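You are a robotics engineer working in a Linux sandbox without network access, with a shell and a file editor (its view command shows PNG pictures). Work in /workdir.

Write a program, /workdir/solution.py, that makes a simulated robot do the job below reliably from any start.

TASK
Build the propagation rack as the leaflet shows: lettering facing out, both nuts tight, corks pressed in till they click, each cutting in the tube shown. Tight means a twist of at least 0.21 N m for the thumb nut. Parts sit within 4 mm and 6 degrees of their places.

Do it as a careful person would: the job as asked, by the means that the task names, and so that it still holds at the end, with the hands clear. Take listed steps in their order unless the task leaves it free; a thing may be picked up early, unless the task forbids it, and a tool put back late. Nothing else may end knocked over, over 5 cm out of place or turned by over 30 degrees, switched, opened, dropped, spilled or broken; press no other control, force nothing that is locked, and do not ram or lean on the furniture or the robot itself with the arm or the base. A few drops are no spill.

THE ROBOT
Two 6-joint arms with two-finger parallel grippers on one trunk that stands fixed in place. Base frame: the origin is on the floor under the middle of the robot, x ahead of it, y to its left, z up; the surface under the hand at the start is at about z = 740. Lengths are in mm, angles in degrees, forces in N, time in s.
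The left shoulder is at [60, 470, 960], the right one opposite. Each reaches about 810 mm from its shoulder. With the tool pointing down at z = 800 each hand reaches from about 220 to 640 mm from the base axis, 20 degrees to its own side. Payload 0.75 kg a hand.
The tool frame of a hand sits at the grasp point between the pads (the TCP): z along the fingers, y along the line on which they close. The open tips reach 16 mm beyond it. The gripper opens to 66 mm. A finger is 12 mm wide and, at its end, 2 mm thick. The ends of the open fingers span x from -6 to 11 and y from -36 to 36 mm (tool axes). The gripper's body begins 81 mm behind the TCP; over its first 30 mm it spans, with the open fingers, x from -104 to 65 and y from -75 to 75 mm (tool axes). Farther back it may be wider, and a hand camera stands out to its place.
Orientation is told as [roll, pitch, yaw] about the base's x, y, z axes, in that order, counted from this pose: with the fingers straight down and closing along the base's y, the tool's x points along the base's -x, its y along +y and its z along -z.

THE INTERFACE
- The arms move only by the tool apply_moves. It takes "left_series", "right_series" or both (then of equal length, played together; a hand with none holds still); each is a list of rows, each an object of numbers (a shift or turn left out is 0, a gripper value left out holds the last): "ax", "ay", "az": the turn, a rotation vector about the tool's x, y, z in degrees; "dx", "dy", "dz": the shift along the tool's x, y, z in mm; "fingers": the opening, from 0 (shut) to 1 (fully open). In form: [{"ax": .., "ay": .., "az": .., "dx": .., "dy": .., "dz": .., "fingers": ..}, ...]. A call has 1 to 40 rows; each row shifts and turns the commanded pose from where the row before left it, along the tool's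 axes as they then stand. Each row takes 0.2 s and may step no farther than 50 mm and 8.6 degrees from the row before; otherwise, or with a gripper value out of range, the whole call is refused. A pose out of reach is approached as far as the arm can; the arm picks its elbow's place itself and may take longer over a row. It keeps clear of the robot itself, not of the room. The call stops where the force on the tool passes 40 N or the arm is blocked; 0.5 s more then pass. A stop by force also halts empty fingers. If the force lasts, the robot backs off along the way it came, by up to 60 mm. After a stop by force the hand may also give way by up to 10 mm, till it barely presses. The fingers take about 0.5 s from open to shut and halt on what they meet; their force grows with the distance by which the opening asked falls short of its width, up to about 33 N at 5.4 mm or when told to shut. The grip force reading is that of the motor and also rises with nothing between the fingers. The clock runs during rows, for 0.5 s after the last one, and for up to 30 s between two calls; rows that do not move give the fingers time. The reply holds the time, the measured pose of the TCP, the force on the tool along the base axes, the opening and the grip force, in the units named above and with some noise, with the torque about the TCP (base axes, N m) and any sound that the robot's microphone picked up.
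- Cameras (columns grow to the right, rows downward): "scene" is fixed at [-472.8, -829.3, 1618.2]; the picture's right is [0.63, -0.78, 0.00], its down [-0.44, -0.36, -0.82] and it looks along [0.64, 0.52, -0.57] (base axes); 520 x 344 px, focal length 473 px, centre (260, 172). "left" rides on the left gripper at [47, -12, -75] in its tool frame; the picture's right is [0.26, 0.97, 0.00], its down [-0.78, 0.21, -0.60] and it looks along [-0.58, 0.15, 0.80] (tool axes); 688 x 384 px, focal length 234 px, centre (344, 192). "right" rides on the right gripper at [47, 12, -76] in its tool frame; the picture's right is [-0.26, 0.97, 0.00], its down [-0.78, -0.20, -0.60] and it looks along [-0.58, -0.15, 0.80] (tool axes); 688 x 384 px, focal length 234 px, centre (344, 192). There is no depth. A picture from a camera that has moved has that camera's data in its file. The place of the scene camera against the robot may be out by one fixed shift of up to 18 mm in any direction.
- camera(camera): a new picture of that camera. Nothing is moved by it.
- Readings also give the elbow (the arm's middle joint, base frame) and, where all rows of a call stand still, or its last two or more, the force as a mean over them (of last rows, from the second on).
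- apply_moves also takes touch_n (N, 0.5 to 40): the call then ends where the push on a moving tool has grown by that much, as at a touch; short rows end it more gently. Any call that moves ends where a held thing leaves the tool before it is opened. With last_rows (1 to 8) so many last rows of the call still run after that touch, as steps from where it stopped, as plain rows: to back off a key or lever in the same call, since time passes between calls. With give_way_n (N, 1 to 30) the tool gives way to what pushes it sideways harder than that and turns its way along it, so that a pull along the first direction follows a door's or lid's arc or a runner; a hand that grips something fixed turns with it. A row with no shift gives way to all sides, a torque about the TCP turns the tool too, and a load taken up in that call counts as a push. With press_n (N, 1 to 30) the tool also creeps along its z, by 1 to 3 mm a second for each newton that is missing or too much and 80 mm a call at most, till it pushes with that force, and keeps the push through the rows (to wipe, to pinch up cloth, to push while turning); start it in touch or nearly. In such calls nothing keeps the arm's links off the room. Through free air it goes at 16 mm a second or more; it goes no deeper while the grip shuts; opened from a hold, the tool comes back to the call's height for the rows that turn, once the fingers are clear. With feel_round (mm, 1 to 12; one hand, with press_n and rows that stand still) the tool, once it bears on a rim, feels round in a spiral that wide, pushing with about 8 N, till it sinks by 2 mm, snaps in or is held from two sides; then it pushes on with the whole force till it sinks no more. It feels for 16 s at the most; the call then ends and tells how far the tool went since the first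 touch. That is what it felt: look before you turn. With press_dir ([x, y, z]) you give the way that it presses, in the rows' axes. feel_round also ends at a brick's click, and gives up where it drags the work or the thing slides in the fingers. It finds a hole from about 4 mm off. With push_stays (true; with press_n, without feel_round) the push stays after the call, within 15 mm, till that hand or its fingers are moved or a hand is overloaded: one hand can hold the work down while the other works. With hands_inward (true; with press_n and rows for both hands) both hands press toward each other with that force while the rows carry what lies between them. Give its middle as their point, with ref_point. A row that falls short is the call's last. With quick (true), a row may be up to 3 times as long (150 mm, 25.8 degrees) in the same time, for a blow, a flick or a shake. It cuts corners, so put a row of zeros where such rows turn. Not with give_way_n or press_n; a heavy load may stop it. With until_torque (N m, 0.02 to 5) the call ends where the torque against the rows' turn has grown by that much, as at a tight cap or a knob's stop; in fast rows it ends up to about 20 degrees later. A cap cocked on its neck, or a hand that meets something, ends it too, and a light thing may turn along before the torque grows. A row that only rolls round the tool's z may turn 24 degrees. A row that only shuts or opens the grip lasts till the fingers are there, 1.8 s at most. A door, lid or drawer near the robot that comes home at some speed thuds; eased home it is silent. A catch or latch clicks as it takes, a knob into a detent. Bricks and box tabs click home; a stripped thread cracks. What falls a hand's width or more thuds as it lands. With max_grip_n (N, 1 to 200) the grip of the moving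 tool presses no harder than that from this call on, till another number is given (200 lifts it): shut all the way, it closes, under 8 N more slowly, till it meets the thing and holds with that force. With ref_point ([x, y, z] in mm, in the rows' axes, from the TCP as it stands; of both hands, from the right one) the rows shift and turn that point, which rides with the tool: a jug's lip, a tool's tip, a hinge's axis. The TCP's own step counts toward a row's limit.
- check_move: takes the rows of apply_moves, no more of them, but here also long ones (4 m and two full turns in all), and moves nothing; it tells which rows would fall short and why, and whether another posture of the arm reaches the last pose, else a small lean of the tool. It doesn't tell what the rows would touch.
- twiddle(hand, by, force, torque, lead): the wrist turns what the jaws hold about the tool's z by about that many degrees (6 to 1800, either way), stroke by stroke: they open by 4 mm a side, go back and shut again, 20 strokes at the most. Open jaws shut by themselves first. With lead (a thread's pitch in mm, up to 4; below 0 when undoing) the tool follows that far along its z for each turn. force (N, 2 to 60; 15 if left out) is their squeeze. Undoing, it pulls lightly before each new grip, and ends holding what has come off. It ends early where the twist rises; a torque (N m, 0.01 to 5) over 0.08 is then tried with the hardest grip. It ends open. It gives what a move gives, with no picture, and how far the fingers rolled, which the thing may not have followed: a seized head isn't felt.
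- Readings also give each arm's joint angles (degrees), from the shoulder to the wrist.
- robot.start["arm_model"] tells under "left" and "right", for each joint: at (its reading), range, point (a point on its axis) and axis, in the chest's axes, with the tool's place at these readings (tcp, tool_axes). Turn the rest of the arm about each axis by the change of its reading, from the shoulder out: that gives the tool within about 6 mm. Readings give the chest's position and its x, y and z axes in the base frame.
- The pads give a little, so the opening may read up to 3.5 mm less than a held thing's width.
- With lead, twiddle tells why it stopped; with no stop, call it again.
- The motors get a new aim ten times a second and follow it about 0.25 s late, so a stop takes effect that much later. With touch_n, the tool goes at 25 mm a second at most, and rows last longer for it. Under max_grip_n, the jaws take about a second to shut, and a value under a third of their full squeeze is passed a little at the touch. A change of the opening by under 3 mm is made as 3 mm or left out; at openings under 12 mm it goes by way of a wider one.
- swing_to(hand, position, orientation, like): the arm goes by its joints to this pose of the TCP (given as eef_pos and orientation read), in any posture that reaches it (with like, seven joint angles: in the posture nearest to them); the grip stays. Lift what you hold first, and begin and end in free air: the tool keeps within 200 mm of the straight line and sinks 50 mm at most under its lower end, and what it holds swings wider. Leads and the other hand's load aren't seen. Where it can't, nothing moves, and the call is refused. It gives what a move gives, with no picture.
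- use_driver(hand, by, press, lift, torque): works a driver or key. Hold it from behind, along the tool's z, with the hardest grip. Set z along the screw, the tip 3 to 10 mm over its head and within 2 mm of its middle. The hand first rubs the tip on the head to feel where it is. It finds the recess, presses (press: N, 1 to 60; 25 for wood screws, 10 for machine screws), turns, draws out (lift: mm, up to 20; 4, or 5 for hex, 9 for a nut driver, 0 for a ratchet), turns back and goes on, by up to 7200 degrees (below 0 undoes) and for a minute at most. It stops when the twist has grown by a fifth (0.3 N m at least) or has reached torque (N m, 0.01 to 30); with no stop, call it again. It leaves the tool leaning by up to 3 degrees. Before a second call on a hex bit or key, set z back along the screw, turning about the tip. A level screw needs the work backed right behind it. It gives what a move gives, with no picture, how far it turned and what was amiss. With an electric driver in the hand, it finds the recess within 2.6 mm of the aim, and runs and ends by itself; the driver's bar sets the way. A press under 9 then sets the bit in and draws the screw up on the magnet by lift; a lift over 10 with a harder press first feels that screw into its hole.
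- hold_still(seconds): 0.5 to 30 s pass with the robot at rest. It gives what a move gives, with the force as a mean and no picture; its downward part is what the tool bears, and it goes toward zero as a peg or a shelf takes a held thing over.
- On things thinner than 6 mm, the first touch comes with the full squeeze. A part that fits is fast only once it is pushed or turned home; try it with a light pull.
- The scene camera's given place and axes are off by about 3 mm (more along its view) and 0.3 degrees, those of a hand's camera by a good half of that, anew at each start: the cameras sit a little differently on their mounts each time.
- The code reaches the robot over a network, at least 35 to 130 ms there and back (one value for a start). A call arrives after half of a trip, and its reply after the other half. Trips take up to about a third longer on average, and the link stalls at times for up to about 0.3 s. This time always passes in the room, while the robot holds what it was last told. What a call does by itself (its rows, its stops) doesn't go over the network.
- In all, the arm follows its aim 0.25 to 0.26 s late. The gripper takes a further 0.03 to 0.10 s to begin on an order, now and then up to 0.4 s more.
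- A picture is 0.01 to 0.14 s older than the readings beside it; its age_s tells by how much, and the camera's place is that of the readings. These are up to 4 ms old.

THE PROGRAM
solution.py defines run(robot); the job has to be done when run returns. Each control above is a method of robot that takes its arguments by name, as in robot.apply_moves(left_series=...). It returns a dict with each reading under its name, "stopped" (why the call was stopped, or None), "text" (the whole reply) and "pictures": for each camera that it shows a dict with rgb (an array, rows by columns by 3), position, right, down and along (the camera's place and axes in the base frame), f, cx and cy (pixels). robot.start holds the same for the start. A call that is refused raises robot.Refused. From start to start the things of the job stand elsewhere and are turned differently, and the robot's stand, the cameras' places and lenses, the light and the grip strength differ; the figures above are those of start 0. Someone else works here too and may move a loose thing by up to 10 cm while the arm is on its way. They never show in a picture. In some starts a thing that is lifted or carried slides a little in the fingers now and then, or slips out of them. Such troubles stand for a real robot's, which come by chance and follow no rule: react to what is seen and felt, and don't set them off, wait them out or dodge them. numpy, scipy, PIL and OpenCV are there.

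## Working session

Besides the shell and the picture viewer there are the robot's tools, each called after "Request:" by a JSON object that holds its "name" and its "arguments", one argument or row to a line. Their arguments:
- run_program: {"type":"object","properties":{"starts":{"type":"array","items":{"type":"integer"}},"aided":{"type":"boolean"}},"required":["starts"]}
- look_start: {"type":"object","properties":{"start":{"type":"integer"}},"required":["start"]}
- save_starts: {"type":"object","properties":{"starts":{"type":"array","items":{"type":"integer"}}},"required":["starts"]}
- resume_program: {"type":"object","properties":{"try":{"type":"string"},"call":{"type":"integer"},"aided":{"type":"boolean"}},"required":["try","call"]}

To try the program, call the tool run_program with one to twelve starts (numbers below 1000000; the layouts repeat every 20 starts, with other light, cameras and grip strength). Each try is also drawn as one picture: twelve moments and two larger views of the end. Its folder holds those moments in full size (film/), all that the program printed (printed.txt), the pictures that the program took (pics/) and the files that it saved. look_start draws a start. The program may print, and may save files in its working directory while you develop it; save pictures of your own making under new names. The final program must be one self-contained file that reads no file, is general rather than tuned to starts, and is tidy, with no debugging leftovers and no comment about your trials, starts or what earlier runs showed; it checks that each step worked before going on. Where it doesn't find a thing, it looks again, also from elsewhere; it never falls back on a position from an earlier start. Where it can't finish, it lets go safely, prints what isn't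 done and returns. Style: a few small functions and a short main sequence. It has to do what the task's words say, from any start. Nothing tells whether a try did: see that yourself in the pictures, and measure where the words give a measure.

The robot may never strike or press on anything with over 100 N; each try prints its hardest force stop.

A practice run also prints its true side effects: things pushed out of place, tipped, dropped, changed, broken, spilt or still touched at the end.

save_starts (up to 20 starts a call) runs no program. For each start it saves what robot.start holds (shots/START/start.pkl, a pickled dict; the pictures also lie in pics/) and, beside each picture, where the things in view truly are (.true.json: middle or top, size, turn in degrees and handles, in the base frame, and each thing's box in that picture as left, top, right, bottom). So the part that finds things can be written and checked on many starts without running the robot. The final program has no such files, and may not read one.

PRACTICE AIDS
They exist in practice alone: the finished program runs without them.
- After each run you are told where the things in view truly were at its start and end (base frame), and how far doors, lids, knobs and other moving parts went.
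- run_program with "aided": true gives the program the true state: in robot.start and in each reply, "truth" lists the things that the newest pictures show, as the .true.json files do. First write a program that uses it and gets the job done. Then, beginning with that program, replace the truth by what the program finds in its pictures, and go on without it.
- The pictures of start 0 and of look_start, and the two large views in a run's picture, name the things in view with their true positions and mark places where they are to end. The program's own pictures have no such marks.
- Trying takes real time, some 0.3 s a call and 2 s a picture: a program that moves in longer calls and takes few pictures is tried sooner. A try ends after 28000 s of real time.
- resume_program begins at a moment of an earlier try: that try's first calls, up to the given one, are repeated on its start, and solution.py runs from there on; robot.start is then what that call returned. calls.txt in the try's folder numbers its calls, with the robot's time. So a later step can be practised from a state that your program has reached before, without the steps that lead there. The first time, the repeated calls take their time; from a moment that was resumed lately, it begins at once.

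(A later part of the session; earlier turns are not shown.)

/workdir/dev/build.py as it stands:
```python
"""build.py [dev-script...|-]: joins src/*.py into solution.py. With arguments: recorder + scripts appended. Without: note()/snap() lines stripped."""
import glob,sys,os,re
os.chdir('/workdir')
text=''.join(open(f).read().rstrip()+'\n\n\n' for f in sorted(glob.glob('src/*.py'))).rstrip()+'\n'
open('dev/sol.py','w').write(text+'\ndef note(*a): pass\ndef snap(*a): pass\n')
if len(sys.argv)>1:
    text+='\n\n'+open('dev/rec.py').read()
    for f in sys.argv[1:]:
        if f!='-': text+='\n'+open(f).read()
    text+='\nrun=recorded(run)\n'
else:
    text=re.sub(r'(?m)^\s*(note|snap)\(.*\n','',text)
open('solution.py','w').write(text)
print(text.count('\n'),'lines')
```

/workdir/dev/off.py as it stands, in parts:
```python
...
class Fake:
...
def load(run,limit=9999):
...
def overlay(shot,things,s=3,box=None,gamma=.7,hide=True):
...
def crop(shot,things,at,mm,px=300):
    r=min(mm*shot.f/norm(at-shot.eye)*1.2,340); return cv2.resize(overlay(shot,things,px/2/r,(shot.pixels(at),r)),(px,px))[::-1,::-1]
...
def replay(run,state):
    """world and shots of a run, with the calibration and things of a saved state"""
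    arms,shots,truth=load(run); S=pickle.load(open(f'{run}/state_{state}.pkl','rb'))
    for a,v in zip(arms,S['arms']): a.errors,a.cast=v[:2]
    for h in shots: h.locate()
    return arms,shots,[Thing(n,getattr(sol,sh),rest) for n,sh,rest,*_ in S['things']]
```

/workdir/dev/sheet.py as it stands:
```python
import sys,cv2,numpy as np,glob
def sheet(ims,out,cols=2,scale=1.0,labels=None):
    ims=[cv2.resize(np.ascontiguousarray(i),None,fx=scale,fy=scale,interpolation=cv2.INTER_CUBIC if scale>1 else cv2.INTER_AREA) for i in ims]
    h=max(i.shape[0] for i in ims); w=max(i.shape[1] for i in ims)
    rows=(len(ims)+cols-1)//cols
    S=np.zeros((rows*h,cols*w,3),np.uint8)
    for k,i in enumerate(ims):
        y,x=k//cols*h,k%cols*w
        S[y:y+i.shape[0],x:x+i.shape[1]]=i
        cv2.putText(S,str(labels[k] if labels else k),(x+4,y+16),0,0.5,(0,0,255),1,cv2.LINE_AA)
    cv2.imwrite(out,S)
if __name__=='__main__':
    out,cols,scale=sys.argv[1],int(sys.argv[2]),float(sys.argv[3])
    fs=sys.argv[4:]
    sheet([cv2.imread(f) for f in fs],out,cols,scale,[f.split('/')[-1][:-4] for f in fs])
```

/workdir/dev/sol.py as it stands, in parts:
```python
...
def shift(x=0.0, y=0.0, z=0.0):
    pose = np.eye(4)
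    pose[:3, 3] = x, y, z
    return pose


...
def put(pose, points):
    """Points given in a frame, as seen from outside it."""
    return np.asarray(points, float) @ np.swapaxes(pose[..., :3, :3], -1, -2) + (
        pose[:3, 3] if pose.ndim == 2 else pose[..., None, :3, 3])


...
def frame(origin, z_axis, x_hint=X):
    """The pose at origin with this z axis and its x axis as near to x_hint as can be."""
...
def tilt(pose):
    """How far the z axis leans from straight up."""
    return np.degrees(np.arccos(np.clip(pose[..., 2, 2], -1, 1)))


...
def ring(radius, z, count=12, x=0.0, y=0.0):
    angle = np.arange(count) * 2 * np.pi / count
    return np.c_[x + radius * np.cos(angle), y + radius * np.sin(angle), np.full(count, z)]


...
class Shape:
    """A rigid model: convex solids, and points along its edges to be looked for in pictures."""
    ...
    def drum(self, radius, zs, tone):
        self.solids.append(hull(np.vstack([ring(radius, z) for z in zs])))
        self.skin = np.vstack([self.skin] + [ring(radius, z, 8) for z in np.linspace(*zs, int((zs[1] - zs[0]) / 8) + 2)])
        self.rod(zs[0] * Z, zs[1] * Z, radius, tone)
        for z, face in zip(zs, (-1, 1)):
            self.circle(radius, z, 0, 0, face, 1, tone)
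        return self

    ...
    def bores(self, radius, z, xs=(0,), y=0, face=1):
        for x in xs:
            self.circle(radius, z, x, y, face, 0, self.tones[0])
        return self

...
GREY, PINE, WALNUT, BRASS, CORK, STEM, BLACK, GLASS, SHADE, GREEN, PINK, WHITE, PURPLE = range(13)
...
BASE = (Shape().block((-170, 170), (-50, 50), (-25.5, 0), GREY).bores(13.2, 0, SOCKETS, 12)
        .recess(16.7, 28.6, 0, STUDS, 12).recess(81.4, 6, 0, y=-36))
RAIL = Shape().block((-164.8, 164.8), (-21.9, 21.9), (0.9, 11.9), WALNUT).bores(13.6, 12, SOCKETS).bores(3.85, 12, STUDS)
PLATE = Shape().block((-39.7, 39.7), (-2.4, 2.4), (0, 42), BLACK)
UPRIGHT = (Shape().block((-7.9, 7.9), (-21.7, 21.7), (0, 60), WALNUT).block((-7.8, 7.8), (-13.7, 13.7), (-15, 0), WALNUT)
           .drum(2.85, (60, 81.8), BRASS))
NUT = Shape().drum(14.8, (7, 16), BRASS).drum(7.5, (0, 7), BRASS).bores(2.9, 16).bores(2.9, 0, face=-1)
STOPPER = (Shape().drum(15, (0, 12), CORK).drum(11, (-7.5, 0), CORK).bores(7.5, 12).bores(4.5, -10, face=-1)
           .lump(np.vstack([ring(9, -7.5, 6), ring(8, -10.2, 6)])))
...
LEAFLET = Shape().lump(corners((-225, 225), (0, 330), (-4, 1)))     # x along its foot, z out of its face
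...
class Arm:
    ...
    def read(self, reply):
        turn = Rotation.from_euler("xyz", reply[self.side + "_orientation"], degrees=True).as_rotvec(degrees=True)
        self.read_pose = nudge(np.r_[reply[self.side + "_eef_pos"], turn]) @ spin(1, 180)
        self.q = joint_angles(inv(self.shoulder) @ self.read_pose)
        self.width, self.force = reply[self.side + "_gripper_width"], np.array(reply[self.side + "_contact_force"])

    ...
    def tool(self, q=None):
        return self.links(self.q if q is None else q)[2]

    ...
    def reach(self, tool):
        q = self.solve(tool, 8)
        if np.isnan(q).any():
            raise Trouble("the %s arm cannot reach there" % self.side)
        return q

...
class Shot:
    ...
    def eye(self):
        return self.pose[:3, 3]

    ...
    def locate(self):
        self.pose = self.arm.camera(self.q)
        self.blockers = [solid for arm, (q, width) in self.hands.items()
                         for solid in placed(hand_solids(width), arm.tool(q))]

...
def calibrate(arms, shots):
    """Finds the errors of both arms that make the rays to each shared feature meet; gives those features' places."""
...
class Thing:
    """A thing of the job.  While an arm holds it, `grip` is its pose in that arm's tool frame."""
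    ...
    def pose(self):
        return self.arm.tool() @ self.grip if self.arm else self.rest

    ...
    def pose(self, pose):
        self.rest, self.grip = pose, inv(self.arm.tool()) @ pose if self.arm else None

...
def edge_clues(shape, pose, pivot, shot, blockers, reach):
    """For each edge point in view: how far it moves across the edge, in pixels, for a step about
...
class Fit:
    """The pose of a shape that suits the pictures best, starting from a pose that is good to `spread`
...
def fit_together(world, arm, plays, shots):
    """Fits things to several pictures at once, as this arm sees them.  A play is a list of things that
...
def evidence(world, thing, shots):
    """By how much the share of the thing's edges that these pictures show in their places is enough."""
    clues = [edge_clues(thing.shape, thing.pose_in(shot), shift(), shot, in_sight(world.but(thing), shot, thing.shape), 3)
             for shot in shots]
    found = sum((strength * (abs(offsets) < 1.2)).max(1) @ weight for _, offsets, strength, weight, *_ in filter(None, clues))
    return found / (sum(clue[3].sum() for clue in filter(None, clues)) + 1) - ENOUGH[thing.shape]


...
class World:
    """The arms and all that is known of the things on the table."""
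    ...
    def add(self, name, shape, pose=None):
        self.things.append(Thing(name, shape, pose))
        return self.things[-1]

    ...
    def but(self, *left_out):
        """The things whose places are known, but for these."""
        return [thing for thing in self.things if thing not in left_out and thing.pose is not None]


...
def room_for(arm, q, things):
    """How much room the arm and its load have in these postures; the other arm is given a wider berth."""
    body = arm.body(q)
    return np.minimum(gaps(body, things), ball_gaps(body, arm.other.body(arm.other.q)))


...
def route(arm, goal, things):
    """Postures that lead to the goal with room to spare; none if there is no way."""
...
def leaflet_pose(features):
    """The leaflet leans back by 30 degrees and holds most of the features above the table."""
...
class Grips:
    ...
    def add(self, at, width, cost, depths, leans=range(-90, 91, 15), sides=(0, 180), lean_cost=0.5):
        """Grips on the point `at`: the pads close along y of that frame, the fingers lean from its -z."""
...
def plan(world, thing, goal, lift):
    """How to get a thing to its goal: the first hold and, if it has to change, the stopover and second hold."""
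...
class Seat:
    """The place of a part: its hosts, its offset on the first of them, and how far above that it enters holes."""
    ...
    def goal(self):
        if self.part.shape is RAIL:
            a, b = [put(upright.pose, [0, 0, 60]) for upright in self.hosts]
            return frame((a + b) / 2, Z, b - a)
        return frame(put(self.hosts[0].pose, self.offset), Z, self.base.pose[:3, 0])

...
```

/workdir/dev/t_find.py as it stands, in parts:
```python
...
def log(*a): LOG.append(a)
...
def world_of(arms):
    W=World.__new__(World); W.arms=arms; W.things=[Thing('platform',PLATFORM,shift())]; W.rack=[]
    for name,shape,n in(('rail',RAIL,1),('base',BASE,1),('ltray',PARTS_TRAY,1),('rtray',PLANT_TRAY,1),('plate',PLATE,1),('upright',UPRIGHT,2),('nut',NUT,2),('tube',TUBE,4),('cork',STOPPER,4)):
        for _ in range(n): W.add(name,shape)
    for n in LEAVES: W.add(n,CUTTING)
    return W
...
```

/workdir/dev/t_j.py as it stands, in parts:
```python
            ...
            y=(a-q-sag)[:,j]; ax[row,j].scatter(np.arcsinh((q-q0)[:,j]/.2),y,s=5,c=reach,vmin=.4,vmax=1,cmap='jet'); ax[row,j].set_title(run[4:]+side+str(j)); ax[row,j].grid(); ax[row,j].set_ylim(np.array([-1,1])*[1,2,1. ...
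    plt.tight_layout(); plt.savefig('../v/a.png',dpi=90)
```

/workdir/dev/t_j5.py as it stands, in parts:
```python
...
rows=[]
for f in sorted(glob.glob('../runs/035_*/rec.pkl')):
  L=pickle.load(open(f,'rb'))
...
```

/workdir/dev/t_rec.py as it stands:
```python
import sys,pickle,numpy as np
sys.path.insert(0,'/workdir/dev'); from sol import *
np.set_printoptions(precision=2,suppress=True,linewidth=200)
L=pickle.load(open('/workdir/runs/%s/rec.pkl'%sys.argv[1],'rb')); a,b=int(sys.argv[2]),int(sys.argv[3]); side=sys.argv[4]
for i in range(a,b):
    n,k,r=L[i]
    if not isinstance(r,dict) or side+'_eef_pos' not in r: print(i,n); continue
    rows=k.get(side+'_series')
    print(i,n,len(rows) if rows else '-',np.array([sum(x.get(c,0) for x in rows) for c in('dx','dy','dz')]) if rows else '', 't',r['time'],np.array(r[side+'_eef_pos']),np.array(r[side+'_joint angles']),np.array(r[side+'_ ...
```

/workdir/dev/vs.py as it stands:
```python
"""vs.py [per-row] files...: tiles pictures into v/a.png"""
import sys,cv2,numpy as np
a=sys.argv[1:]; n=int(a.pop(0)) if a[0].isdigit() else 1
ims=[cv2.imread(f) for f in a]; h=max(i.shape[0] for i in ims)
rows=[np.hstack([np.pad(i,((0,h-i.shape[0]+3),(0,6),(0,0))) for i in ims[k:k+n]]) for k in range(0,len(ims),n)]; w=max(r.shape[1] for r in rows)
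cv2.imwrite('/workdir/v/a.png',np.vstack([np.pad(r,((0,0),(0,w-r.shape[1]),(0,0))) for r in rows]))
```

```bash
cd /workdir; python3 dev/build.py - ; cd dev; export OMP_NUM_THREADS=1 OPENBLAS_NUM_THREADS=1; cat t_find.py | head -30; cat > t_c5.py <<'E'
from t_find import *
arms,shots,truth=load('../runs/034_start105',28)
W=world_of(arms); W.add('leaflet',LEAFLET,leaflet_pose(calibrate(arms,shots[:24])))
for s in shots: s.locate()
T=Thing('cork',STOPPER); best=[]
mid=STOPPER.skin.mean(0)
for a in ring(1,0,12):
    p=frame((357.5,129.5,755),a)@shift(*-mid); f=Fit(STOPPER,p,shots[24:],[3,3,3,9,9,0],[],p@shift(*mid)); f=Fit(STOPPER,f.pose,shots[24:],[1,1,1,4,4,0],[],f.pose@shift(*mid)); best.append(f)
print([round(f.match,2) for f in best]); f=max(best,key=lambda f:f.match); T.pose=f.pose; print(tilt(f.pose),put(f.pose,mid))
cv2.imwrite('../v/a.png',np.vstack([np.hstack([crop(s,t,put(f.pose,mid),24,400) for s in shots[24:]]) for t in ([T],[])]))
for s in shots[24:]:
    c=edge_clues(STOPPER,T.pose,T.pose,s,[],3); print((c[2]*(abs(c[1])<1.2)).max(1).round(1))
E
python3 t_c5.py
```

```text
2044 lines
from off import *
def log(*a): LOG.append(a)
sol.note=log
NAMES={'base':'rack base','rail':'rack rail','plate':'name plate','upright':'rack upright','nut':'thumb nut','cork':'bored cork','tube':'rooting tube'}
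def world_of(arms):
    W=World.__new__(World); W.arms=arms; W.things=[Thing('platform',PLATFORM,shift())]; W.rack=[]
    for name,shape,n in(('rail',RAIL,1),('base',BASE,1),('ltray',PARTS_TRAY,1),('rtray',PLANT_TRAY,1),('plate',PLATE,1),('upright',UPRIGHT,2),('nut',NUT,2),('tube',TUBE,4),('cork',STOPPER,4)):
        for _ in range(n): W.add(name,shape)
    for n in LEAVES: W.add(n,CUTTING)
    return W
def middle(t): return put(t.pose,(t.shape.skin.min(0)+t.shape.skin.max(0))/2)
if __name__=='__main__':
  for s in map(int,sys.argv[1:]):
    arms,shots,truth=gauged(s); shots=shots[:24]; LOG=[]; t0=time.process_time()
    W=world_of(arms); L=pickle.load(open(survey(s)+'/leaf.pkl','rb')); W.add('leaflet',LEAFLET,pickle.load(open(survey(s)+'/gauge.pkl','rb'))@L)
    find_missing(W,shots)
    print('START',s,'cpu',round(time.process_time()-t0),'missing',[t.name for t in missing(W)])
    for t in W.but():
        c=[x for x in truth if x['name']==NAMES.get(t.name,t.name)]
        if c:
            x=min(c,key=lambda x:norm(middle(t)-x['centre'])); d=norm(middle(t)-x['centre']); dt=tilt(t.pose)-x['tilt']
            if (d>(2.5 if t.shape is not CUTTING else 6)+3*(s in(16,17)) or abs(dt)>3) and not(t.name=='cork' and d>40 and tilt(t.pose)<2): print('   OFF',t.name,middle(t).round(0),'d',round(d,1),'tilt',round(tilt(t.pose)),round(x['tilt']))
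    for a in LOG:
        if a[0]=='fit':
            _,name,p,ti,m,seen,al=a; th=[t for t in W.things if t.name==name][0]; mg=m-ENOUGH[th.shape]
            used=any(t.shape is th.shape and norm(put(t.pose,t.shape.skin.mean(0))-p)<.01 for t in W.but())
            if (used and mg<.15 and name!='tube') or (not used and mg>0 and th.shape not in LIES_FLAT and th.shape is not CUTTING): print('  ','weak ' if used else 'false',name,p.round(0),'tilt',round(ti),'mg',round(mg,2),'seen',round(seen),np.sort(al)[::-1][:3])
        elif a[0]=='leaves':
            i,j=linear_sum_assignment(-a[1]); M=a[1][:,j]; (np.diag(M).min()<.4) and print('   leaves',np.diag(M),(M-2*np.diag(np.diag(M))).max(1))
        
[np.float64(0.21), np.float64(0.27), np.float64(0.18), np.float64(0.17), np.float64(0.22), np.float64(0.22), np.float64(0.22), np.float64(0.25), np.float64(0.41), np.float64(0.46), np.float64(0.29), np.float64(0.21)]
90.53576042161889 [357.1  129.75 750.73]
[0.  0.4 0.  1.  1.  1.  1.  0.9 1.  1.  1.  0.2 1.  1.  0.2 0.  1.  0.9 0.9 0.9 0.9 0.9 0.9 0.9 0.9 0.9 0.  0.  0.  0.  0.  0.  0.1 0.  0.  0.  0.  0.3 0.9 0.  0.  0.  0.6 0.5 0.6 0.6 0.
 0.  1.  1.  1.  1.  1.  1.  0.2 0.  0.  0.  0.  0.  0.6 1.  1.  1.  1.  0.9 0.9 0.9 0.9 0.9 0.  0.  0.  0.  0.  0.  0.  0. ]
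[0.2 0.2 0.2 0.9 0.9 1.  1.  1.  0.6 0.7 0.8 0.5 0.2 0.2 0.2 0.2 0.2 0.2 0.3 1.  1.  0.9 0.9 0.9 0.9 0.2 0.2 0.  0.  0.3 0.  0.  0.  0.  0.  0.7 0.2 0.2 0.  0.  0.  0.2 0.2 0.  0.  0.  0.
 0.  0.4 0.7 1.  1.  1.  0.9 0.  0.2 0.2 0.2 0.2 0.2 0.2 0.2 0.2 0.2 0.2 0.2 1.  0.9 0.9 0.9 0.9 0.  0.  0.  0.  0.  0.  0.  0. ]
[0.2 0.6 0.  0.  0.  0.  0.9 1.  1.  0.9 0.2 0.  0.2 1.  1.  1.  1.  1.  1.  0.4 0.5 0.  0.  0.  0.2 0.2 0.2 0.2 0.2 0.2 0.2 0.2 1.  0.9 0.9 0.8 0.8 0.8 0.4 0.  0.1 0.1 0.  0.2 0.3 0.4 0.3
 0.4 0.2 0.2 0.2 0.  0.  0.  0.  0.1 0.2 0.2 0.2 0.2 0.2 0.9 0.9 0.9 0.  0.3 0.9 0. ]
[1.  1.  1.  0.4 0.2 0.  0.5 1.  0.7 0.2 0.2 0.2 0.2 0.2 0.2 1.  1.  1.  1.  1.  1.  1.  0.3 0.2 0.2 0.2 0.2 0.2 0.2 0.2 0.2 0.2 0.9 0.8 0.8 0.  1.  1.  0.  0.  0.  0.2 0.2 0.2 0.2 0.2 0.
 0.  0.  0.2 0.2 0.  0.  0.  0.  0.  1.  1.  1.  0.9 0.2 0.2 0.2 0.2 0.2 0.2 0.6 0.  0.  0. ]
```

View /workdir/v/a.png

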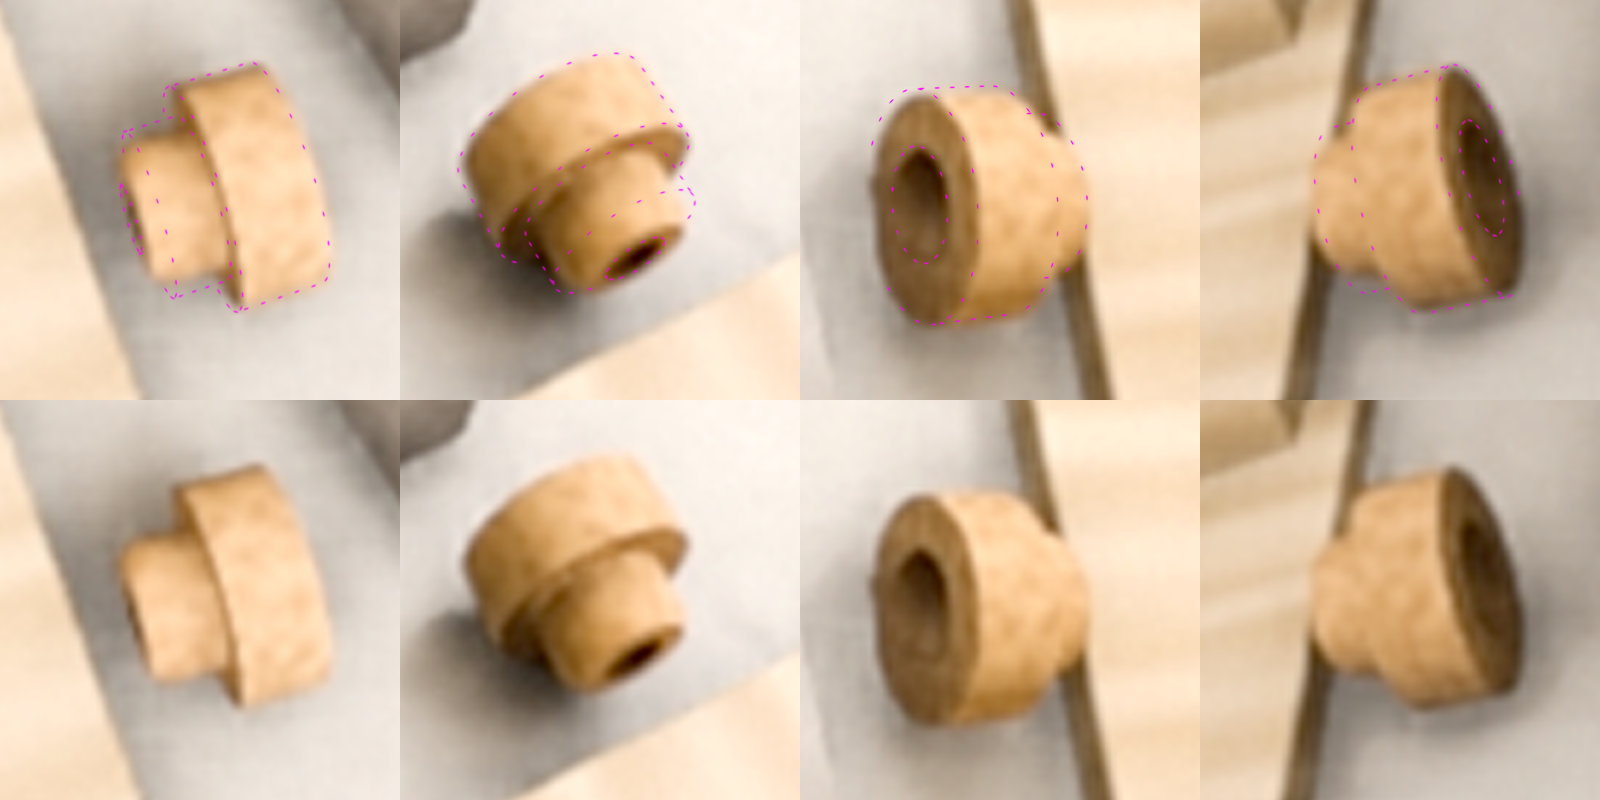

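```bash
cd /workdir/dev; export OMP_NUM_THREADS=1 OPENBLAS_NUM_THREADS=1; python3 - <<'E'
import json,glob
seen=set()
for f in glob.glob('/workdir/shots/0/**/*.true.json',recursive=True):
    d=json.load(open(f)); d=d if isinstance(d,list) else d.get('things',d)
    for t in d:
        if t['name'] not in seen: seen.add(t['name']); print({k:v for k,v in t.items() if k!='box'})
E
cat >> t_c5.py <<'E'
def model(R,z0,r,zb,r2,rt,rb):
    S=Shape().drum(R,(z0,12),CORK).drum(r,(zb,z0),CORK).bores(rt,12).bores(rb,zb,face=-1); return S
P=np.array([14.8,2,9.3,-10,9,7.3,4.5]); pose=f.pose
def sc(P):
    S=model(*P); g=Fit(S,pose,shots[24:],[.7,.7,.7,3,3,0],[],pose@shift(*mid)); tot=0;n=0
    for s in shots[24:]:
        c=edge_clues(S,g.pose,g.pose,s,[],3); tot+=(c[2]*np.exp(-(c[1]/.6)**2)).max(1)@c[3]; n+=c[3].sum()
    return tot/n,g
for it in range(3):
    for i in (0,1,2,3,5,6):
        v=[(sc(P+d*np.eye(7)[i])[0],d) for d in np.array([-1,-.6,-.3,0,.3,.6,1])*(1,.6,.4)[it]]; P[i]+=max(v)[1]
    s,g=sc(P); pose=g.pose; print(P,s,g.match,put(pose,mid),tilt(pose))
T.shape=model(*P); T.pose=pose
cv2.imwrite('../v/a.png',np.hstack([crop(s,[T],put(f.pose,mid),24,400) for s in shots[24:]]))
E
python3 t_c5.py | tail -3; ls ../runs/034_start109/snap | tail -42 | tr '\n' ' '
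```

```text
{'name': 'rack base', 'centre': [401.0, -90.0, 753.0], 'size': [340.0, 100.0, 27.0], 'yaw': -86.0, 'tilt': 0, 'foot_top_z': [740.0, 767.0]}
{'name': 'rack rail', 'centre': [258.0, -56.0, 746.0], 'size': [330.0, 44.0, 12.0], 'yaw': -96.0, 'tilt': 0, 'foot_top_z': [740.0, 752.0]}
{'name': 'name plate', 'centre': [285.0, 255.0, 770.0], 'size': [80.0, 5.0, 42.0], 'yaw': -90.0, 'tilt': 0, 'foot_top_z': [749.0, 791.0]}
{'name': 'rack upright', 'centre': [445.0, 305.0, 798.0], 'size': [16.0, 44.0, 97.0], 'yaw': -90.0, 'tilt': 0, 'foot_top_z': [750.0, 847.0]}
{'name': 'rooting tube', 'centre': [306.0, -325.0, 804.0], 'size': [25.0, 24.0, 110.0], 'yaw': -90.0, 'tilt': 0, 'foot_top_z': [749.0, 859.0]}
{'name': 'green cutting', 'centre': [426.0, -437.0, 845.0], 'size': [43.0, 78.0, 196.0], 'yaw': -90.0, 'tilt': 3, 'foot_top_z': [745.0, 945.0]}
{'name': 'pink cutting', 'centre': [425.0, -325.0, 845.0], 'size': [43.0, 78.0, 196.0], 'yaw': -90.0, 'tilt': 3, 'foot_top_z': [745.0, 945.0]}
{'name': 'white cutting', 'centre': [426.0, -493.0, 845.0], 'size': [43.0, 78.0, 196.0], 'yaw': -90.0, 'tilt': 3, 'foot_top_z': [745.0, 945.0]}
{'name': 'purple cutting', 'centre': [425.0, -381.0, 845.0], 'size': [43.0, 78.0, 196.0], 'yaw': -90.0, 'tilt': 3, 'foot_top_z': [745.0, 945.0]}
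{'name': 'thumb nut', 'centre': [388.0, 263.0, 757.0], 'size': [30.0, 30.0, 16.0], 'yaw': -88.0, 'tilt': 0, 'foot_top_z': [749.0, 765.0]}
{'name': 'bored cork', 'centre': [335.0, 336.0, 760.0], 'size': [30.0, 29.0, 22.0], 'yaw': -90.0, 'tilt': 0, 'foot_top_z': [749.0, 771.0]}
[14.8  1.7  9.  -9.7  9.   6.3  3.9] 0.27633766693289347 0.42618078594901215 [357.03 129.57 750.68] 89.23367898735465
[14.8   1.88  8.82 -9.7   9.    5.7   3.72] 0.27832218092905076 0.4200305639075643 [357.01 129.49 750.66] 88.91593436669083
[14.8   1.76  8.82 -9.7   9.    5.3   3.72] 0.2784272322941216 0.42622026993103856 [357.   129.47 750.62] 88.72926228361975
024_up_thumb_nut.png 025_seated_thumb_nut.png 026_take_tube.png 027_closer_base.png 028_up_tube.png 029_seated_tube.png 030_take_tube.png 031_closer_base.png 032_closer_base.png 033_up_tube.png 034_seated_tube.png 035_take_tube.png 036_up_tube.png 037_seated_tube.png 038_take_tube.png 039_up_tube.png 040_seated_tube.png 041_take_cork.png 042_up_cork.png 043_seated_cork.png 044_take_cork.png 045_up_cork.png 046_seated_cork.png 047_take_cork.png 048_up_cork.png 049_seated_cork.png 050_take_cork.png 051_up_cork.png 052_seated_cork.png 053_take_green_cutting.png 054_take_green_cutting.png 055_up_green_cutting.png 056_seated_green_cutting.png 057_take_pink_cutting.png 058_up_pink_cutting.png 059_seated_pink_cutting.png 060_take_white_cutting.png 061_up_white_cutting.png 062_seated_white_cutting.png 063_take_purple_cutting.png 064_up_purple_cutting.png 065_amiss_purple_cutting.png 
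```

View /workdir/v/a.png

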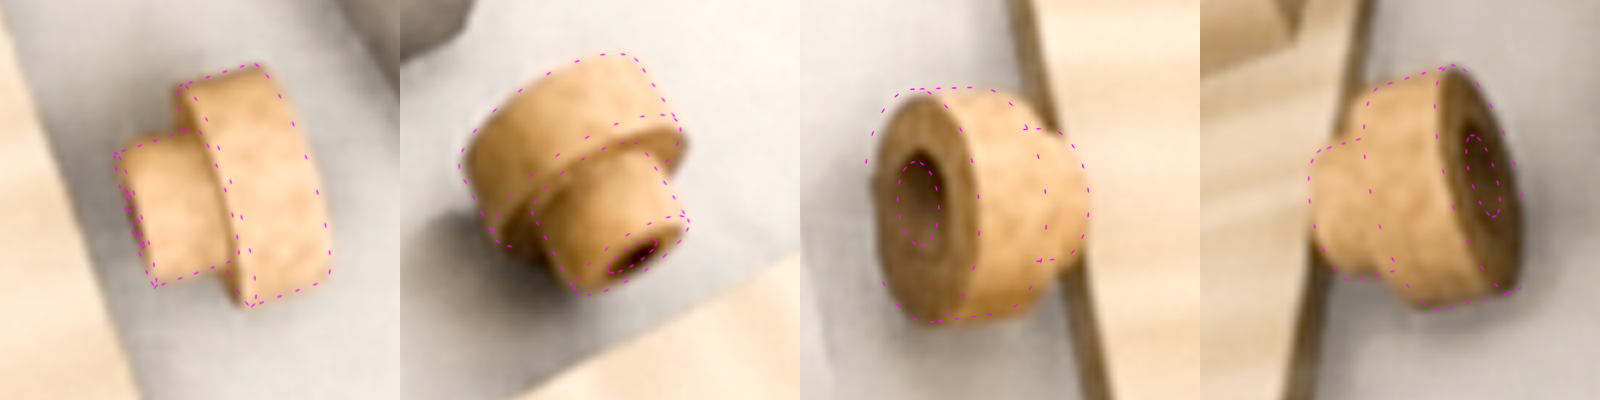

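```bash
cd /workdir; R=runs/034_start109/snap; python3 dev/vs.py 2 $R/042* $R/043* $R/045* $R/064* $R/065* $R/062* ; cp v/a.png v/b.png; python3 dev/vs.py 1 $R/027* $R/028* $R/031*; grep -a -B12 "^TROUBLE tube" runs/034_start109/out.txt | cut -c1-150 | grep -av "stop" | head -40; tail -32 runs/034_start109/out.txt | cut -c1-150 | head -22
```

```text
take tube right lean 44.97 width 25.0
  shut [-0.85 -0.93  0.44 -0.74 -0.31 -0.13] 23.4
  together 
     base [ 0.02  0.5  -0.56 -0.01 -0.04  0.19]
     rail [ 0.   -0.01 -0.05  0.02  0.3   0.01]
     tube [ 0.57  0.17 -1.14  0.05  0.65  0.06]
     shot [-1.29 -0.36  0.5  -0.02  0.05  0.01] [-0.09  0.06  0.41]
TROUBLE tube the base is not where it was
--
take tube right lean 29.49 width 25.0
  shut [-0.12 -0.7   1.    1.57  0.33  0.  ] 23.7
  together 
     base [-0.45  0.33 -1.54  0.02 -0.01 -0.16]
     rail [ 0.04  0.11 -0.1  -0.04  0.18 -0.01]
     tube [-0.09 -0.16 -0.23 -0.69 -1.65  0.37]
     shot [ 0.65  1.22  1.47  0.2  -0.1   0.05] [0.01 0.09 0.37]
TROUBLE tube the base is not where it was
fit base [478.04 -25.9  754.4 ] 0.47 0.62 674.97 [0.62]
  plan tube 0.27 inf
  together 
     base [-0.46 -0.23 -1.43  0.02 -0.03 -0.1 ]
     rail [ 0.06  0.14 -0.1  -0.06  0.17 -0.01]
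     tube [ 0.18  0.1  -0.21  0.12 -0.25 -0.08]
     shot [ 0.07  1.64  1.55  0.27 -0.16  0.04] [0.   0.12 0.42]
TROUBLE tube the base is not where it was
     purple cutting [ 0.14  0.4  -0.79 -4.21  0.97  2.7 ]
     shot [ 0.42 -0.83  0.    0.02  0.09 -0.06] [ 0.24  0.35  0.43 -0.1 ]
  on rack purple cutting [-1.96 -9.47 -0.5  -4.45  1.14  1.28]
TROUBLE purple cutting the purple cutting is not where it was
fit purple cutting [ 484.05 -117.33  843.66] 5.01 0.48 123.91 [0.48]
fit purple cutting [ 484.37 -117.89  849.27] 5.49 0.69 130.9 [0.7]
leaves []
Traceback (most recent call last):
  File "solution.py", line 1999, in outer
    try: run(REC)
         ~~~^^^^^
  File "solution.py", line 1966, in run
    build(world, seat)
    ~~~~~^^^^^^^^^^^^^
  File "solution.py", line 1934, in build
    recover(world, seat, trouble)
    ~~~~~~~^^^^^^^^^^^^^^^^^^^^^^
  File "solution.py", line 1922, in recover
    look_closer(world, thing)
    ~~~~~~~~~~~^^^^^^^^^^^^^^
  File "solution.py", line 1302, in look_closer
    identify(world, [thing], shots)
```

View /workdir/v/b.png

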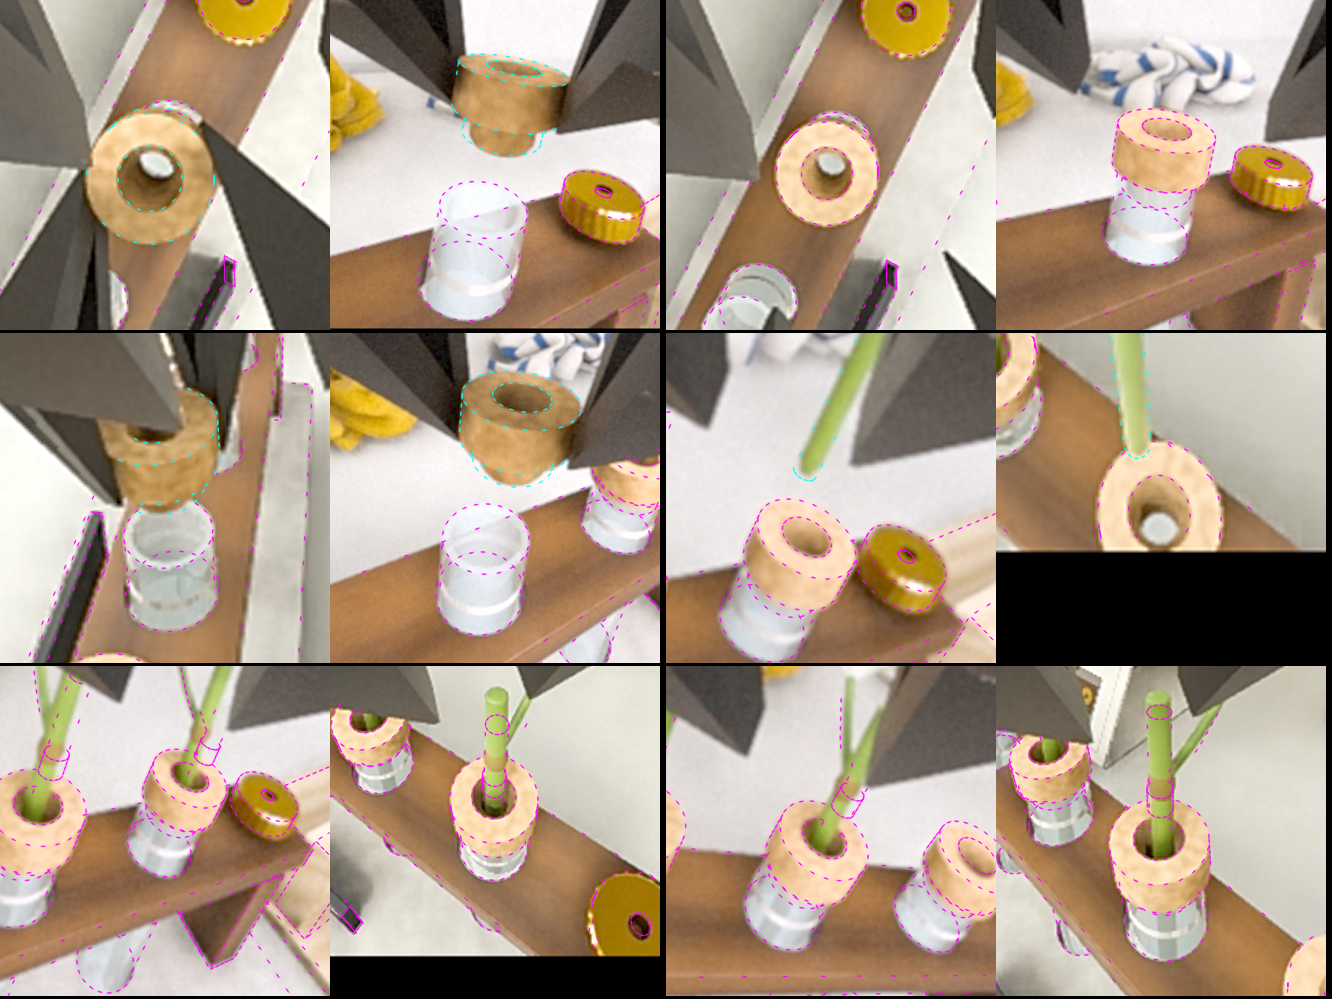

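```bash
cd /workdir; ls runs/034_start109/film; python3 -c "
import cv2; im=cv2.imread('runs/034_start109/film.png'); print(im.shape); h=im.shape[0]; cv2.imwrite('v/b.png',cv2.resize(im[int(h*.56):],None,fx=1.2,fy=1.2))"; grep -a -A400 "^STEP green cutting" runs/034_start109/out.txt | grep -a "^STEP\|worked\|on rack\|^take\|  plan" | cut -c1-120;  grep -a -B14 "worked" runs/034_start109/out.txt | tail -16
```

```text
00_0s.png
01_71s.png
02_167s.png
03_277s.png
04_538s.png
05_825s.png
06_1136s.png
07_1554s.png
08_2120s.png
09_2476s.png
10_2895s.png
11_3275s.png
(1000, 1280, 3)
STEP green cutting state 15 call 1506 t 2710
  plan green cutting inf 5.73
take green cutting right lean 3.53 width 6.4
take green cutting left lean 37.04 width 6.4
  plan green cutting 0.19 inf
  worked 110.19 0
  worked 2.15 14
  on rack green cutting [ 1.08 -8.78  2.37 -5.48 -0.23  3.19]
STEP pink cutting state 16 call 1603 t 2889
  plan pink cutting 2.86 inf
take pink cutting right lean 43.53 width 6.4
  worked 111.85 0
  worked 2.93 14
  on rack pink cutting [  5.28 -10.94   3.79  -6.43  -2.41   3.66]
STEP white cutting state 17 call 1676 t 3026
  plan white cutting 1.46 inf
take white cutting right lean 28.47 width 6.4
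  worked 111.61 0
  worked 1.48 2
  on rack white cutting [-2.31 -9.48  1.66 -5.16  1.53  1.82]
STEP purple cutting state 18 call 1736 t 3140
  plan purple cutting 1.27 inf
take purple cutting right lean 13.15 width 6.4
  worked 107.63 0
  worked 2.16 2
  on rack purple cutting [-1.96 -9.47 -0.5  -4.45  1.14  1.28]
--
    stop 9.93 [-0.36 -0.23 -0.07] 0.16
    stop 5.85 [-0.36 -0.16 -0.2 ] 0.17
    stop 1.65 [1.27 0.94 2.07] 0.19
    stop -0.27 [2.96 2.67 3.98] 0.17
    stop -0.77 [3.2  2.83 4.48] 0.18
    stop -1.27 [2.04 2.56 4.5 ] -0.23
    stop -1.77 [ 0.19 -0.84  4.82] -0.27
    stop -2.27 [ 0.29 -0.94  5.32] -0.27
    stop -2.77 [0.59 1.46 5.71] 0.92
    stop -3.27 [0.33 0.12 6.01] 0.66
    stop -3.77 [-0.12 -0.24  6.42] 0.86
    stop -4.27 [2.53 1.42 6.77] 1.55
    stop -1.5 [-1.78  1.26  3.67] 1.64
    stop -2.0 [-1.73  1.14  4.16] 1.36
  worked 2.16 2
```

View /workdir/v/b.png

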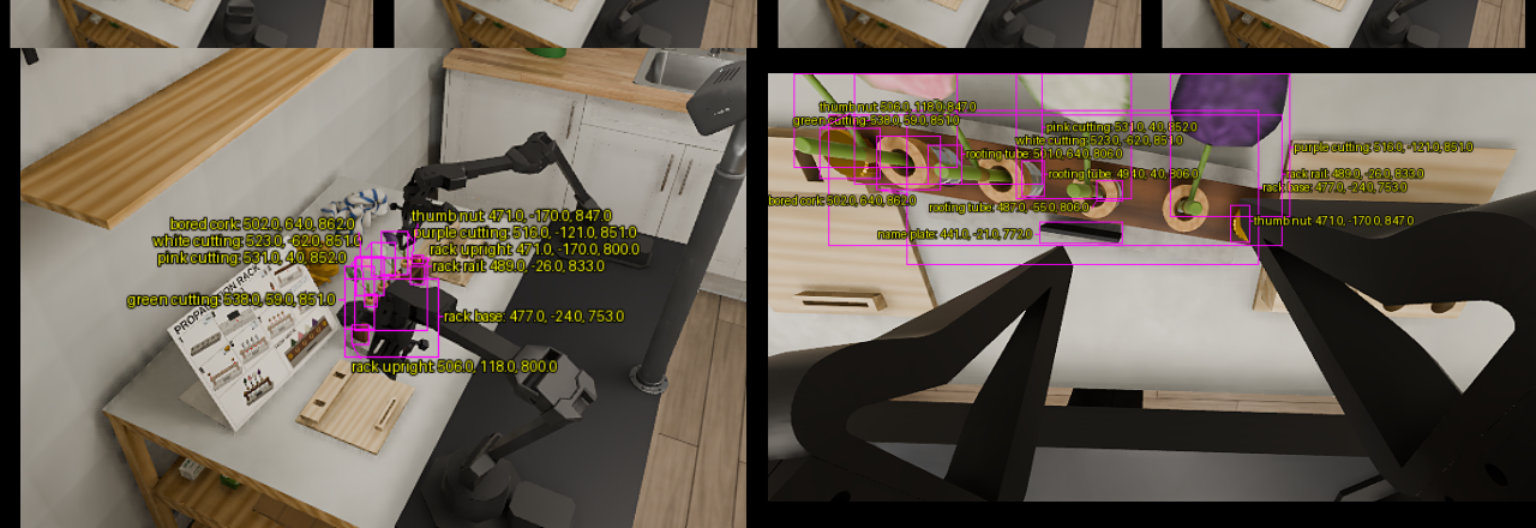

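```bash
cd /workdir/dev; export OMP_NUM_THREADS=1 OPENBLAS_NUM_THREADS=1; cat > t_b9.py <<'E'
from t_find import *
run='../runs/034_start109'
arms,shots,things=replay(run,8)
L=pickle.load(open(run+'/rec.pkl','rb')); calls=[i for i,(n,k,r) in enumerate(L) if n=='camera']
sel=[s for s,c in zip(shots,calls) if 1052<c<1144]; print([(c,s.arm.side) for s,c in zip(shots,calls) if 1052<c<1144])
W=World.__new__(World); W.things=things; rack=[t for t in things if t.shape in (BASE,RAIL)]
two=sel[2:4]
for s in two: print([round(evidence(W,t,[s]),2) for t in rack])
W.rack=[t for t in things if t.shape is BASE]+[t for t in things if t.shape in(RAIL,UPRIGHT,NUT,PLATE)]
print(fit_together(W,two[-1].arm,[(W.rack,W.rack[0].pose,[1.5,1.5,1,.15,.15,.5]),([rack[1]],rack[1].pose,[.5,.5,.3,.4,.4,.1])],two))
for s in two: print([round(evidence(W,t,[s]),2) for t in rack])
cv2.imwrite('../v/a.png',np.vstack([overlay(s,things[1:],2)[::-1,::-1] for s in two]))
E
python3 t_b9.py
```

```text
[(1057, 'right'), (1061, 'right'), (1073, 'left'), (1075, 'right'), (1079, 'left'), (1082, 'left'), (1086, 'left'), (1089, 'left'), (1093, 'left'), (1095, 'right'), (1099, 'left'), (1102, 'left'), (1105, 'left'), (1108, 'left'), (1112, 'left'), (1114, 'right'), (1142, 'left')]
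[np.float64(-0.08), np.float64(-0.03)]
[np.float64(-0.13), np.float64(0.07)]Traceback (most recent call last):
  File "/workdir/dev/t_b9.py", line 10, in <module>
    print(fit_together(W,two[-1].arm,[(W.rack,W.rack[0].pose,[1.5,1.5,1,.15,.15,.5]),([rack[1]],rack[1].pose,[.5,.5,.3,.4,.4,.1])],two))
          ~~~~~~~~~~~~^^^^^^^^^^^^^^^^^^^^^^^^^^^^^^^^^^^^^^^^^^^^^^^^^^^^^^^^^^^^^^^^^^^^^^^^^^^^^^^^^^^^^^^^^^^^^^^^^^^^^^^^^^^^^^^^^
  File "/workdir/dev/sol.py", line 809, in fit_together
    note("  together", "".join("\n     %s %s" % (getattr(m[0], "name", "shot"), t * sp) for (m, _, sp), t in zip(plays, total.reshape(-1, 6))), np.array(matches))
    ~~~~^^^^^^^^^^^^^^^^^^^^^^^^^^^^^^^^^^^^^^^^^^^^^^^^^^^^^^^^^^^^^^^^^^^^^^^^^^^^^^^^^^^^^^^^^^^^^^^^^^^^^^^^^^^^^^^^^^^^^^^^^^^^^^^^^^^^^^^^^^^^^^^^^^^^^^^^^^
  File "/workdir/dev/t_find.py", line 2, in log
    def log(*a): LOG.append(a)
                 ^^^
NameError: name 'LOG' is not defined. Did you mean: 'log'?
```

View /workdir/v/a.png

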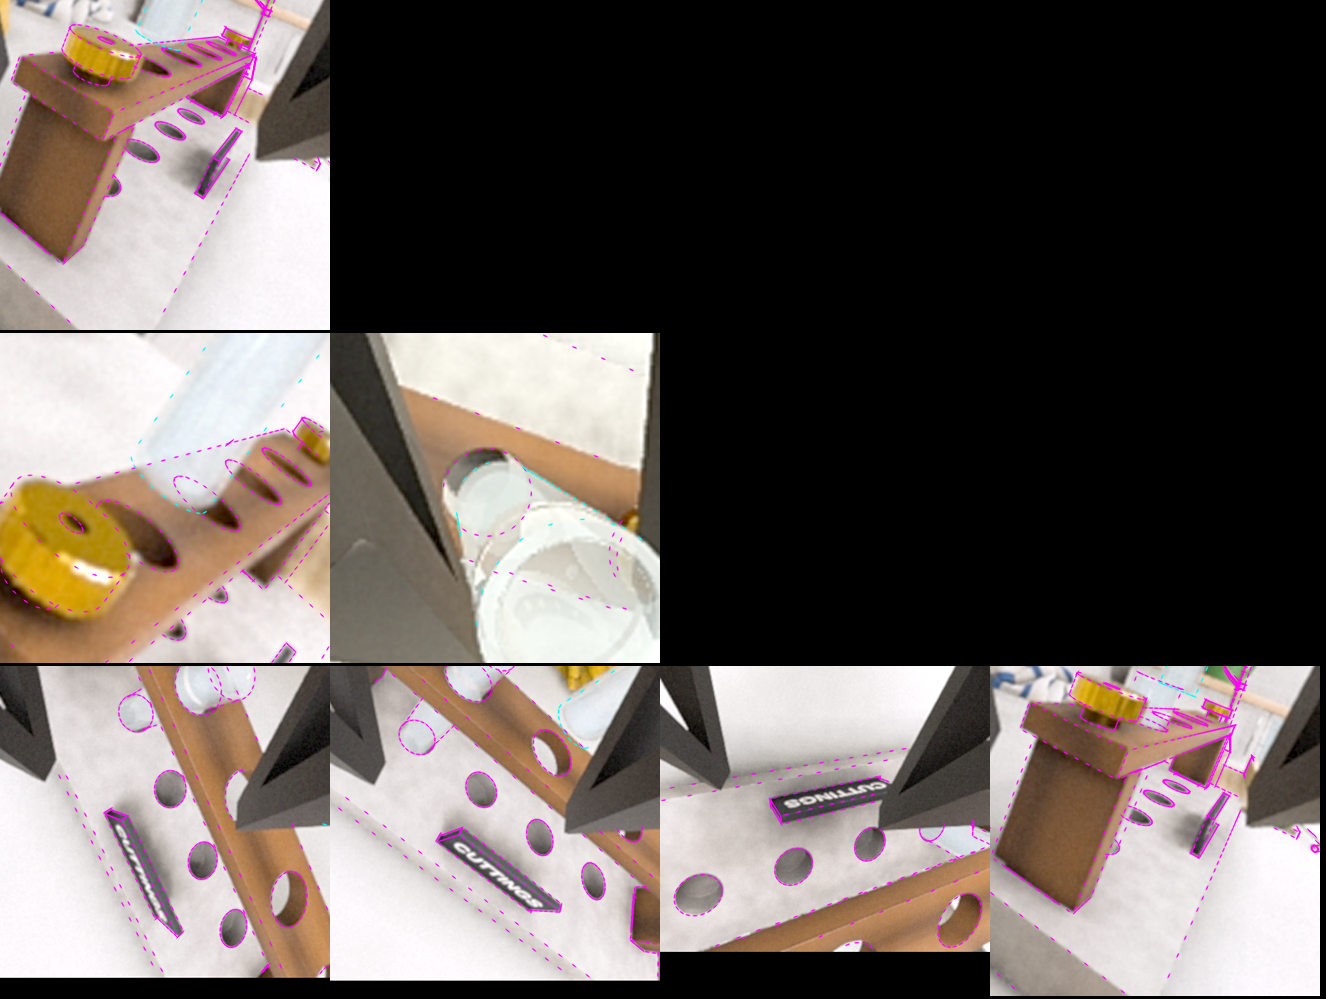

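```bash
cd /workdir/dev; export OMP_NUM_THREADS=1 OPENBLAS_NUM_THREADS=1; sed -i 's/^def log(\*a): LOG.append(a)/LOG=[]\ndef log(*a): LOG.append(a)/' t_find.py; cat >> off.py <<'E'
def state_world(run,state,call):
    """World as saved in a state, with the arms' readings of this call"""
    R=Fake(run); S=pickle.load(open(f'{run}/state_{state}.pkl','rb')); W=World(R); W.things=T=[]
    r=[r for n,k,r in R.log[:call+1] if isinstance(r,dict) and 'left_eef_pos' in r][-1]
    for a,v in zip(W.arms,S['arms']): a.errors,a.cast,a.mount,a.aim,a.sure_of_aim,a.shoulder=v; a.read(r)
    for n,sh,rest,side,grip,width,margin,colours in S['things']:
        t=W.add(n,getattr(sol,sh),rest); t.grip,t.width,t.margin,t.colours=grip,width,margin,colours
    W.rack=[T[i] for i in S['rack']]
    return W,[Seat(T[p],T[b],[T[h] for h in hs],o,e) for p,b,hs,o,e in S['seats']]
E
python3 t_rec.py 034_start102 970 980 right | cut -c1-170; cat > t_r2.py <<'E'
from t_find import *
W,todo=state_world('../runs/034_start102',7,976); arm=W.arms[1]; seat=todo[0]; t=seat.part
print(t.pose[:3,3],arm.tool()[:3,3],arm.q,arm.other.q,seat.goal()[:3,3])
t.arm=arm; arm.held=t; t.width=25; t.pose=shift(z=50)@t.rest
print('room',room_for(arm,arm.q,W.but()))
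for i in range(5):
    first,stop,second=plan(W,t,seat.goal(),107); g=arm.reach(stop@first.tool)
    path=np.linspace(arm.q,g,12); print(g,stop[:3,3],'tilt',tilt(arm.tool(path)@t.grip).round(),'room',room_for(arm,path,W.but()).round(),len(route(arm,g,W.but())))
E
python3 t_r2.py
```

```text
970 camera
971 apply_moves 6 [-1.35  0.03 17.97] t 1756.4 [ 399.7 -185.2  826.8] [ 62.5  43.2   0.   93.  -59.6  79.7 -42.5] [1.  1.2 2.7] None
972 apply_moves 5 [-1.46  0.5  12.21] t 1758.0 [ 406.3 -193.2  819.7] [ 61.3  43.7   0.   93.9 -60.7  78.3 -41.7] [1.1 2.  3.1] None
973 apply_moves 5 [-0.79 -0.15  9.94] t 1759.6 [ 412.  -198.1  814.6] [ 60.3  44.2   0.   94.2 -61.5  77.3 -41.2] [0.1 2.4 3.2] None
974 apply_moves 4 [-0.31 -0.03  6.38] t 1761.0 [ 416.1 -201.8  810.3] [ 59.6  44.6   0.   94.4 -62.   76.5 -41.1] [0.2 3.  2.7] None
975 apply_moves 4 [ 0.26 -0.01  3.92] t 1762.4 [ 419.2 -203.4  809.4] [ 59.1  44.7   0.   94.5 -62.4  76.1 -41.1] [0.6 1.3 2.7] None
976 apply_moves 3 [0 0 0] t 1764.6 [ 419.6 -204.5  808.6] [ 59.1  44.7   0.   94.8 -62.7  75.9 -40.9] [-1.4  0.1  2.4] None
977 apply_moves 12 [ 53.23  -2.   -30.26] t 1767.6 [ 419.  -206.1  860.5] [ 59.1  37.6   0.   95.9 -61.5  79.1 -46.3] [ 4.1  6.  -6. ] None
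978 apply_moves 40 [254.5   53.03 207.41] t 1806.2 [ 284.5 -511.2  949.8] [ -3.   17.4   0.  107.5  -9.1 112.2  -6.9] [ 8.2  0.3 -2.4] None
979 apply_moves 15 [-89.63  42.24  93.42] t 1809.8 [ 253.2 -472.2  828.3] [ -2.5  31.8   0.  116.6   1.8  91.6   2.3] [ 2.1 -0.6  1.9] None
[ 418.7  -214.95  748.67] [ 416.48 -210.97  803.37] [ 59.07  44.65  94.77 -62.66  75.83 -40.95] [-10.01 -27.07 114.98  -1.41  91.   -11.34] [563.8  108.63 751.57]
room 8.973760854658739
[40.93 24.41 99.95 66.45 67.67 62.35] [291.05 -43.66 934.88] tilt [ 1. 11. 20. 28. 33. 36. 36. 34. 29. 21. 11.  0.] room [ 9. -3. 10. 20.  7.  5. 25. 19. 26. 30. 30. 30.] 0
[45.26 30.   94.6  69.04 63.23 63.87] [288.87  -1.89 915.3 ] tilt [ 1. 11. 21. 29. 35. 38. 38. 36. 30. 22. 12.  0.] room [ 9. -6. 11. 12.  4. 14. 19. 19. 26. 28. 30. 30.] 0
[36.97 30.19 89.87 61.04 76.88 62.96] [323.81 -55.39 934.61] tilt [ 1. 10. 19. 26. 32. 34. 34. 32. 27. 20. 11.  0.] room [ 9. -1.  3. 13. 23. 11.  7. 10. 20. 30. 30. 30.] 0
[49.23 34.08 81.53 67.01 60.21 75.99] [301.93  54.29 941.04] tilt [ 1. 13. 24. 33. 40. 44. 44. 41. 35. 26. 14.  0.] room [ 9. -6.  8. 12. 10. 16. 28. 27. 30. 30. 30. 30.] 0
[46.23 28.   97.73 72.41 58.04 64.34] [289.84   2.77 917.39] tilt [ 1. 12. 22. 30. 36. 40. 40. 37. 32. 23. 13.  0.] room [ 9. -7. 14. 11.  3. 14. 14. 17. 27. 30. 30. 30.] 0
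```

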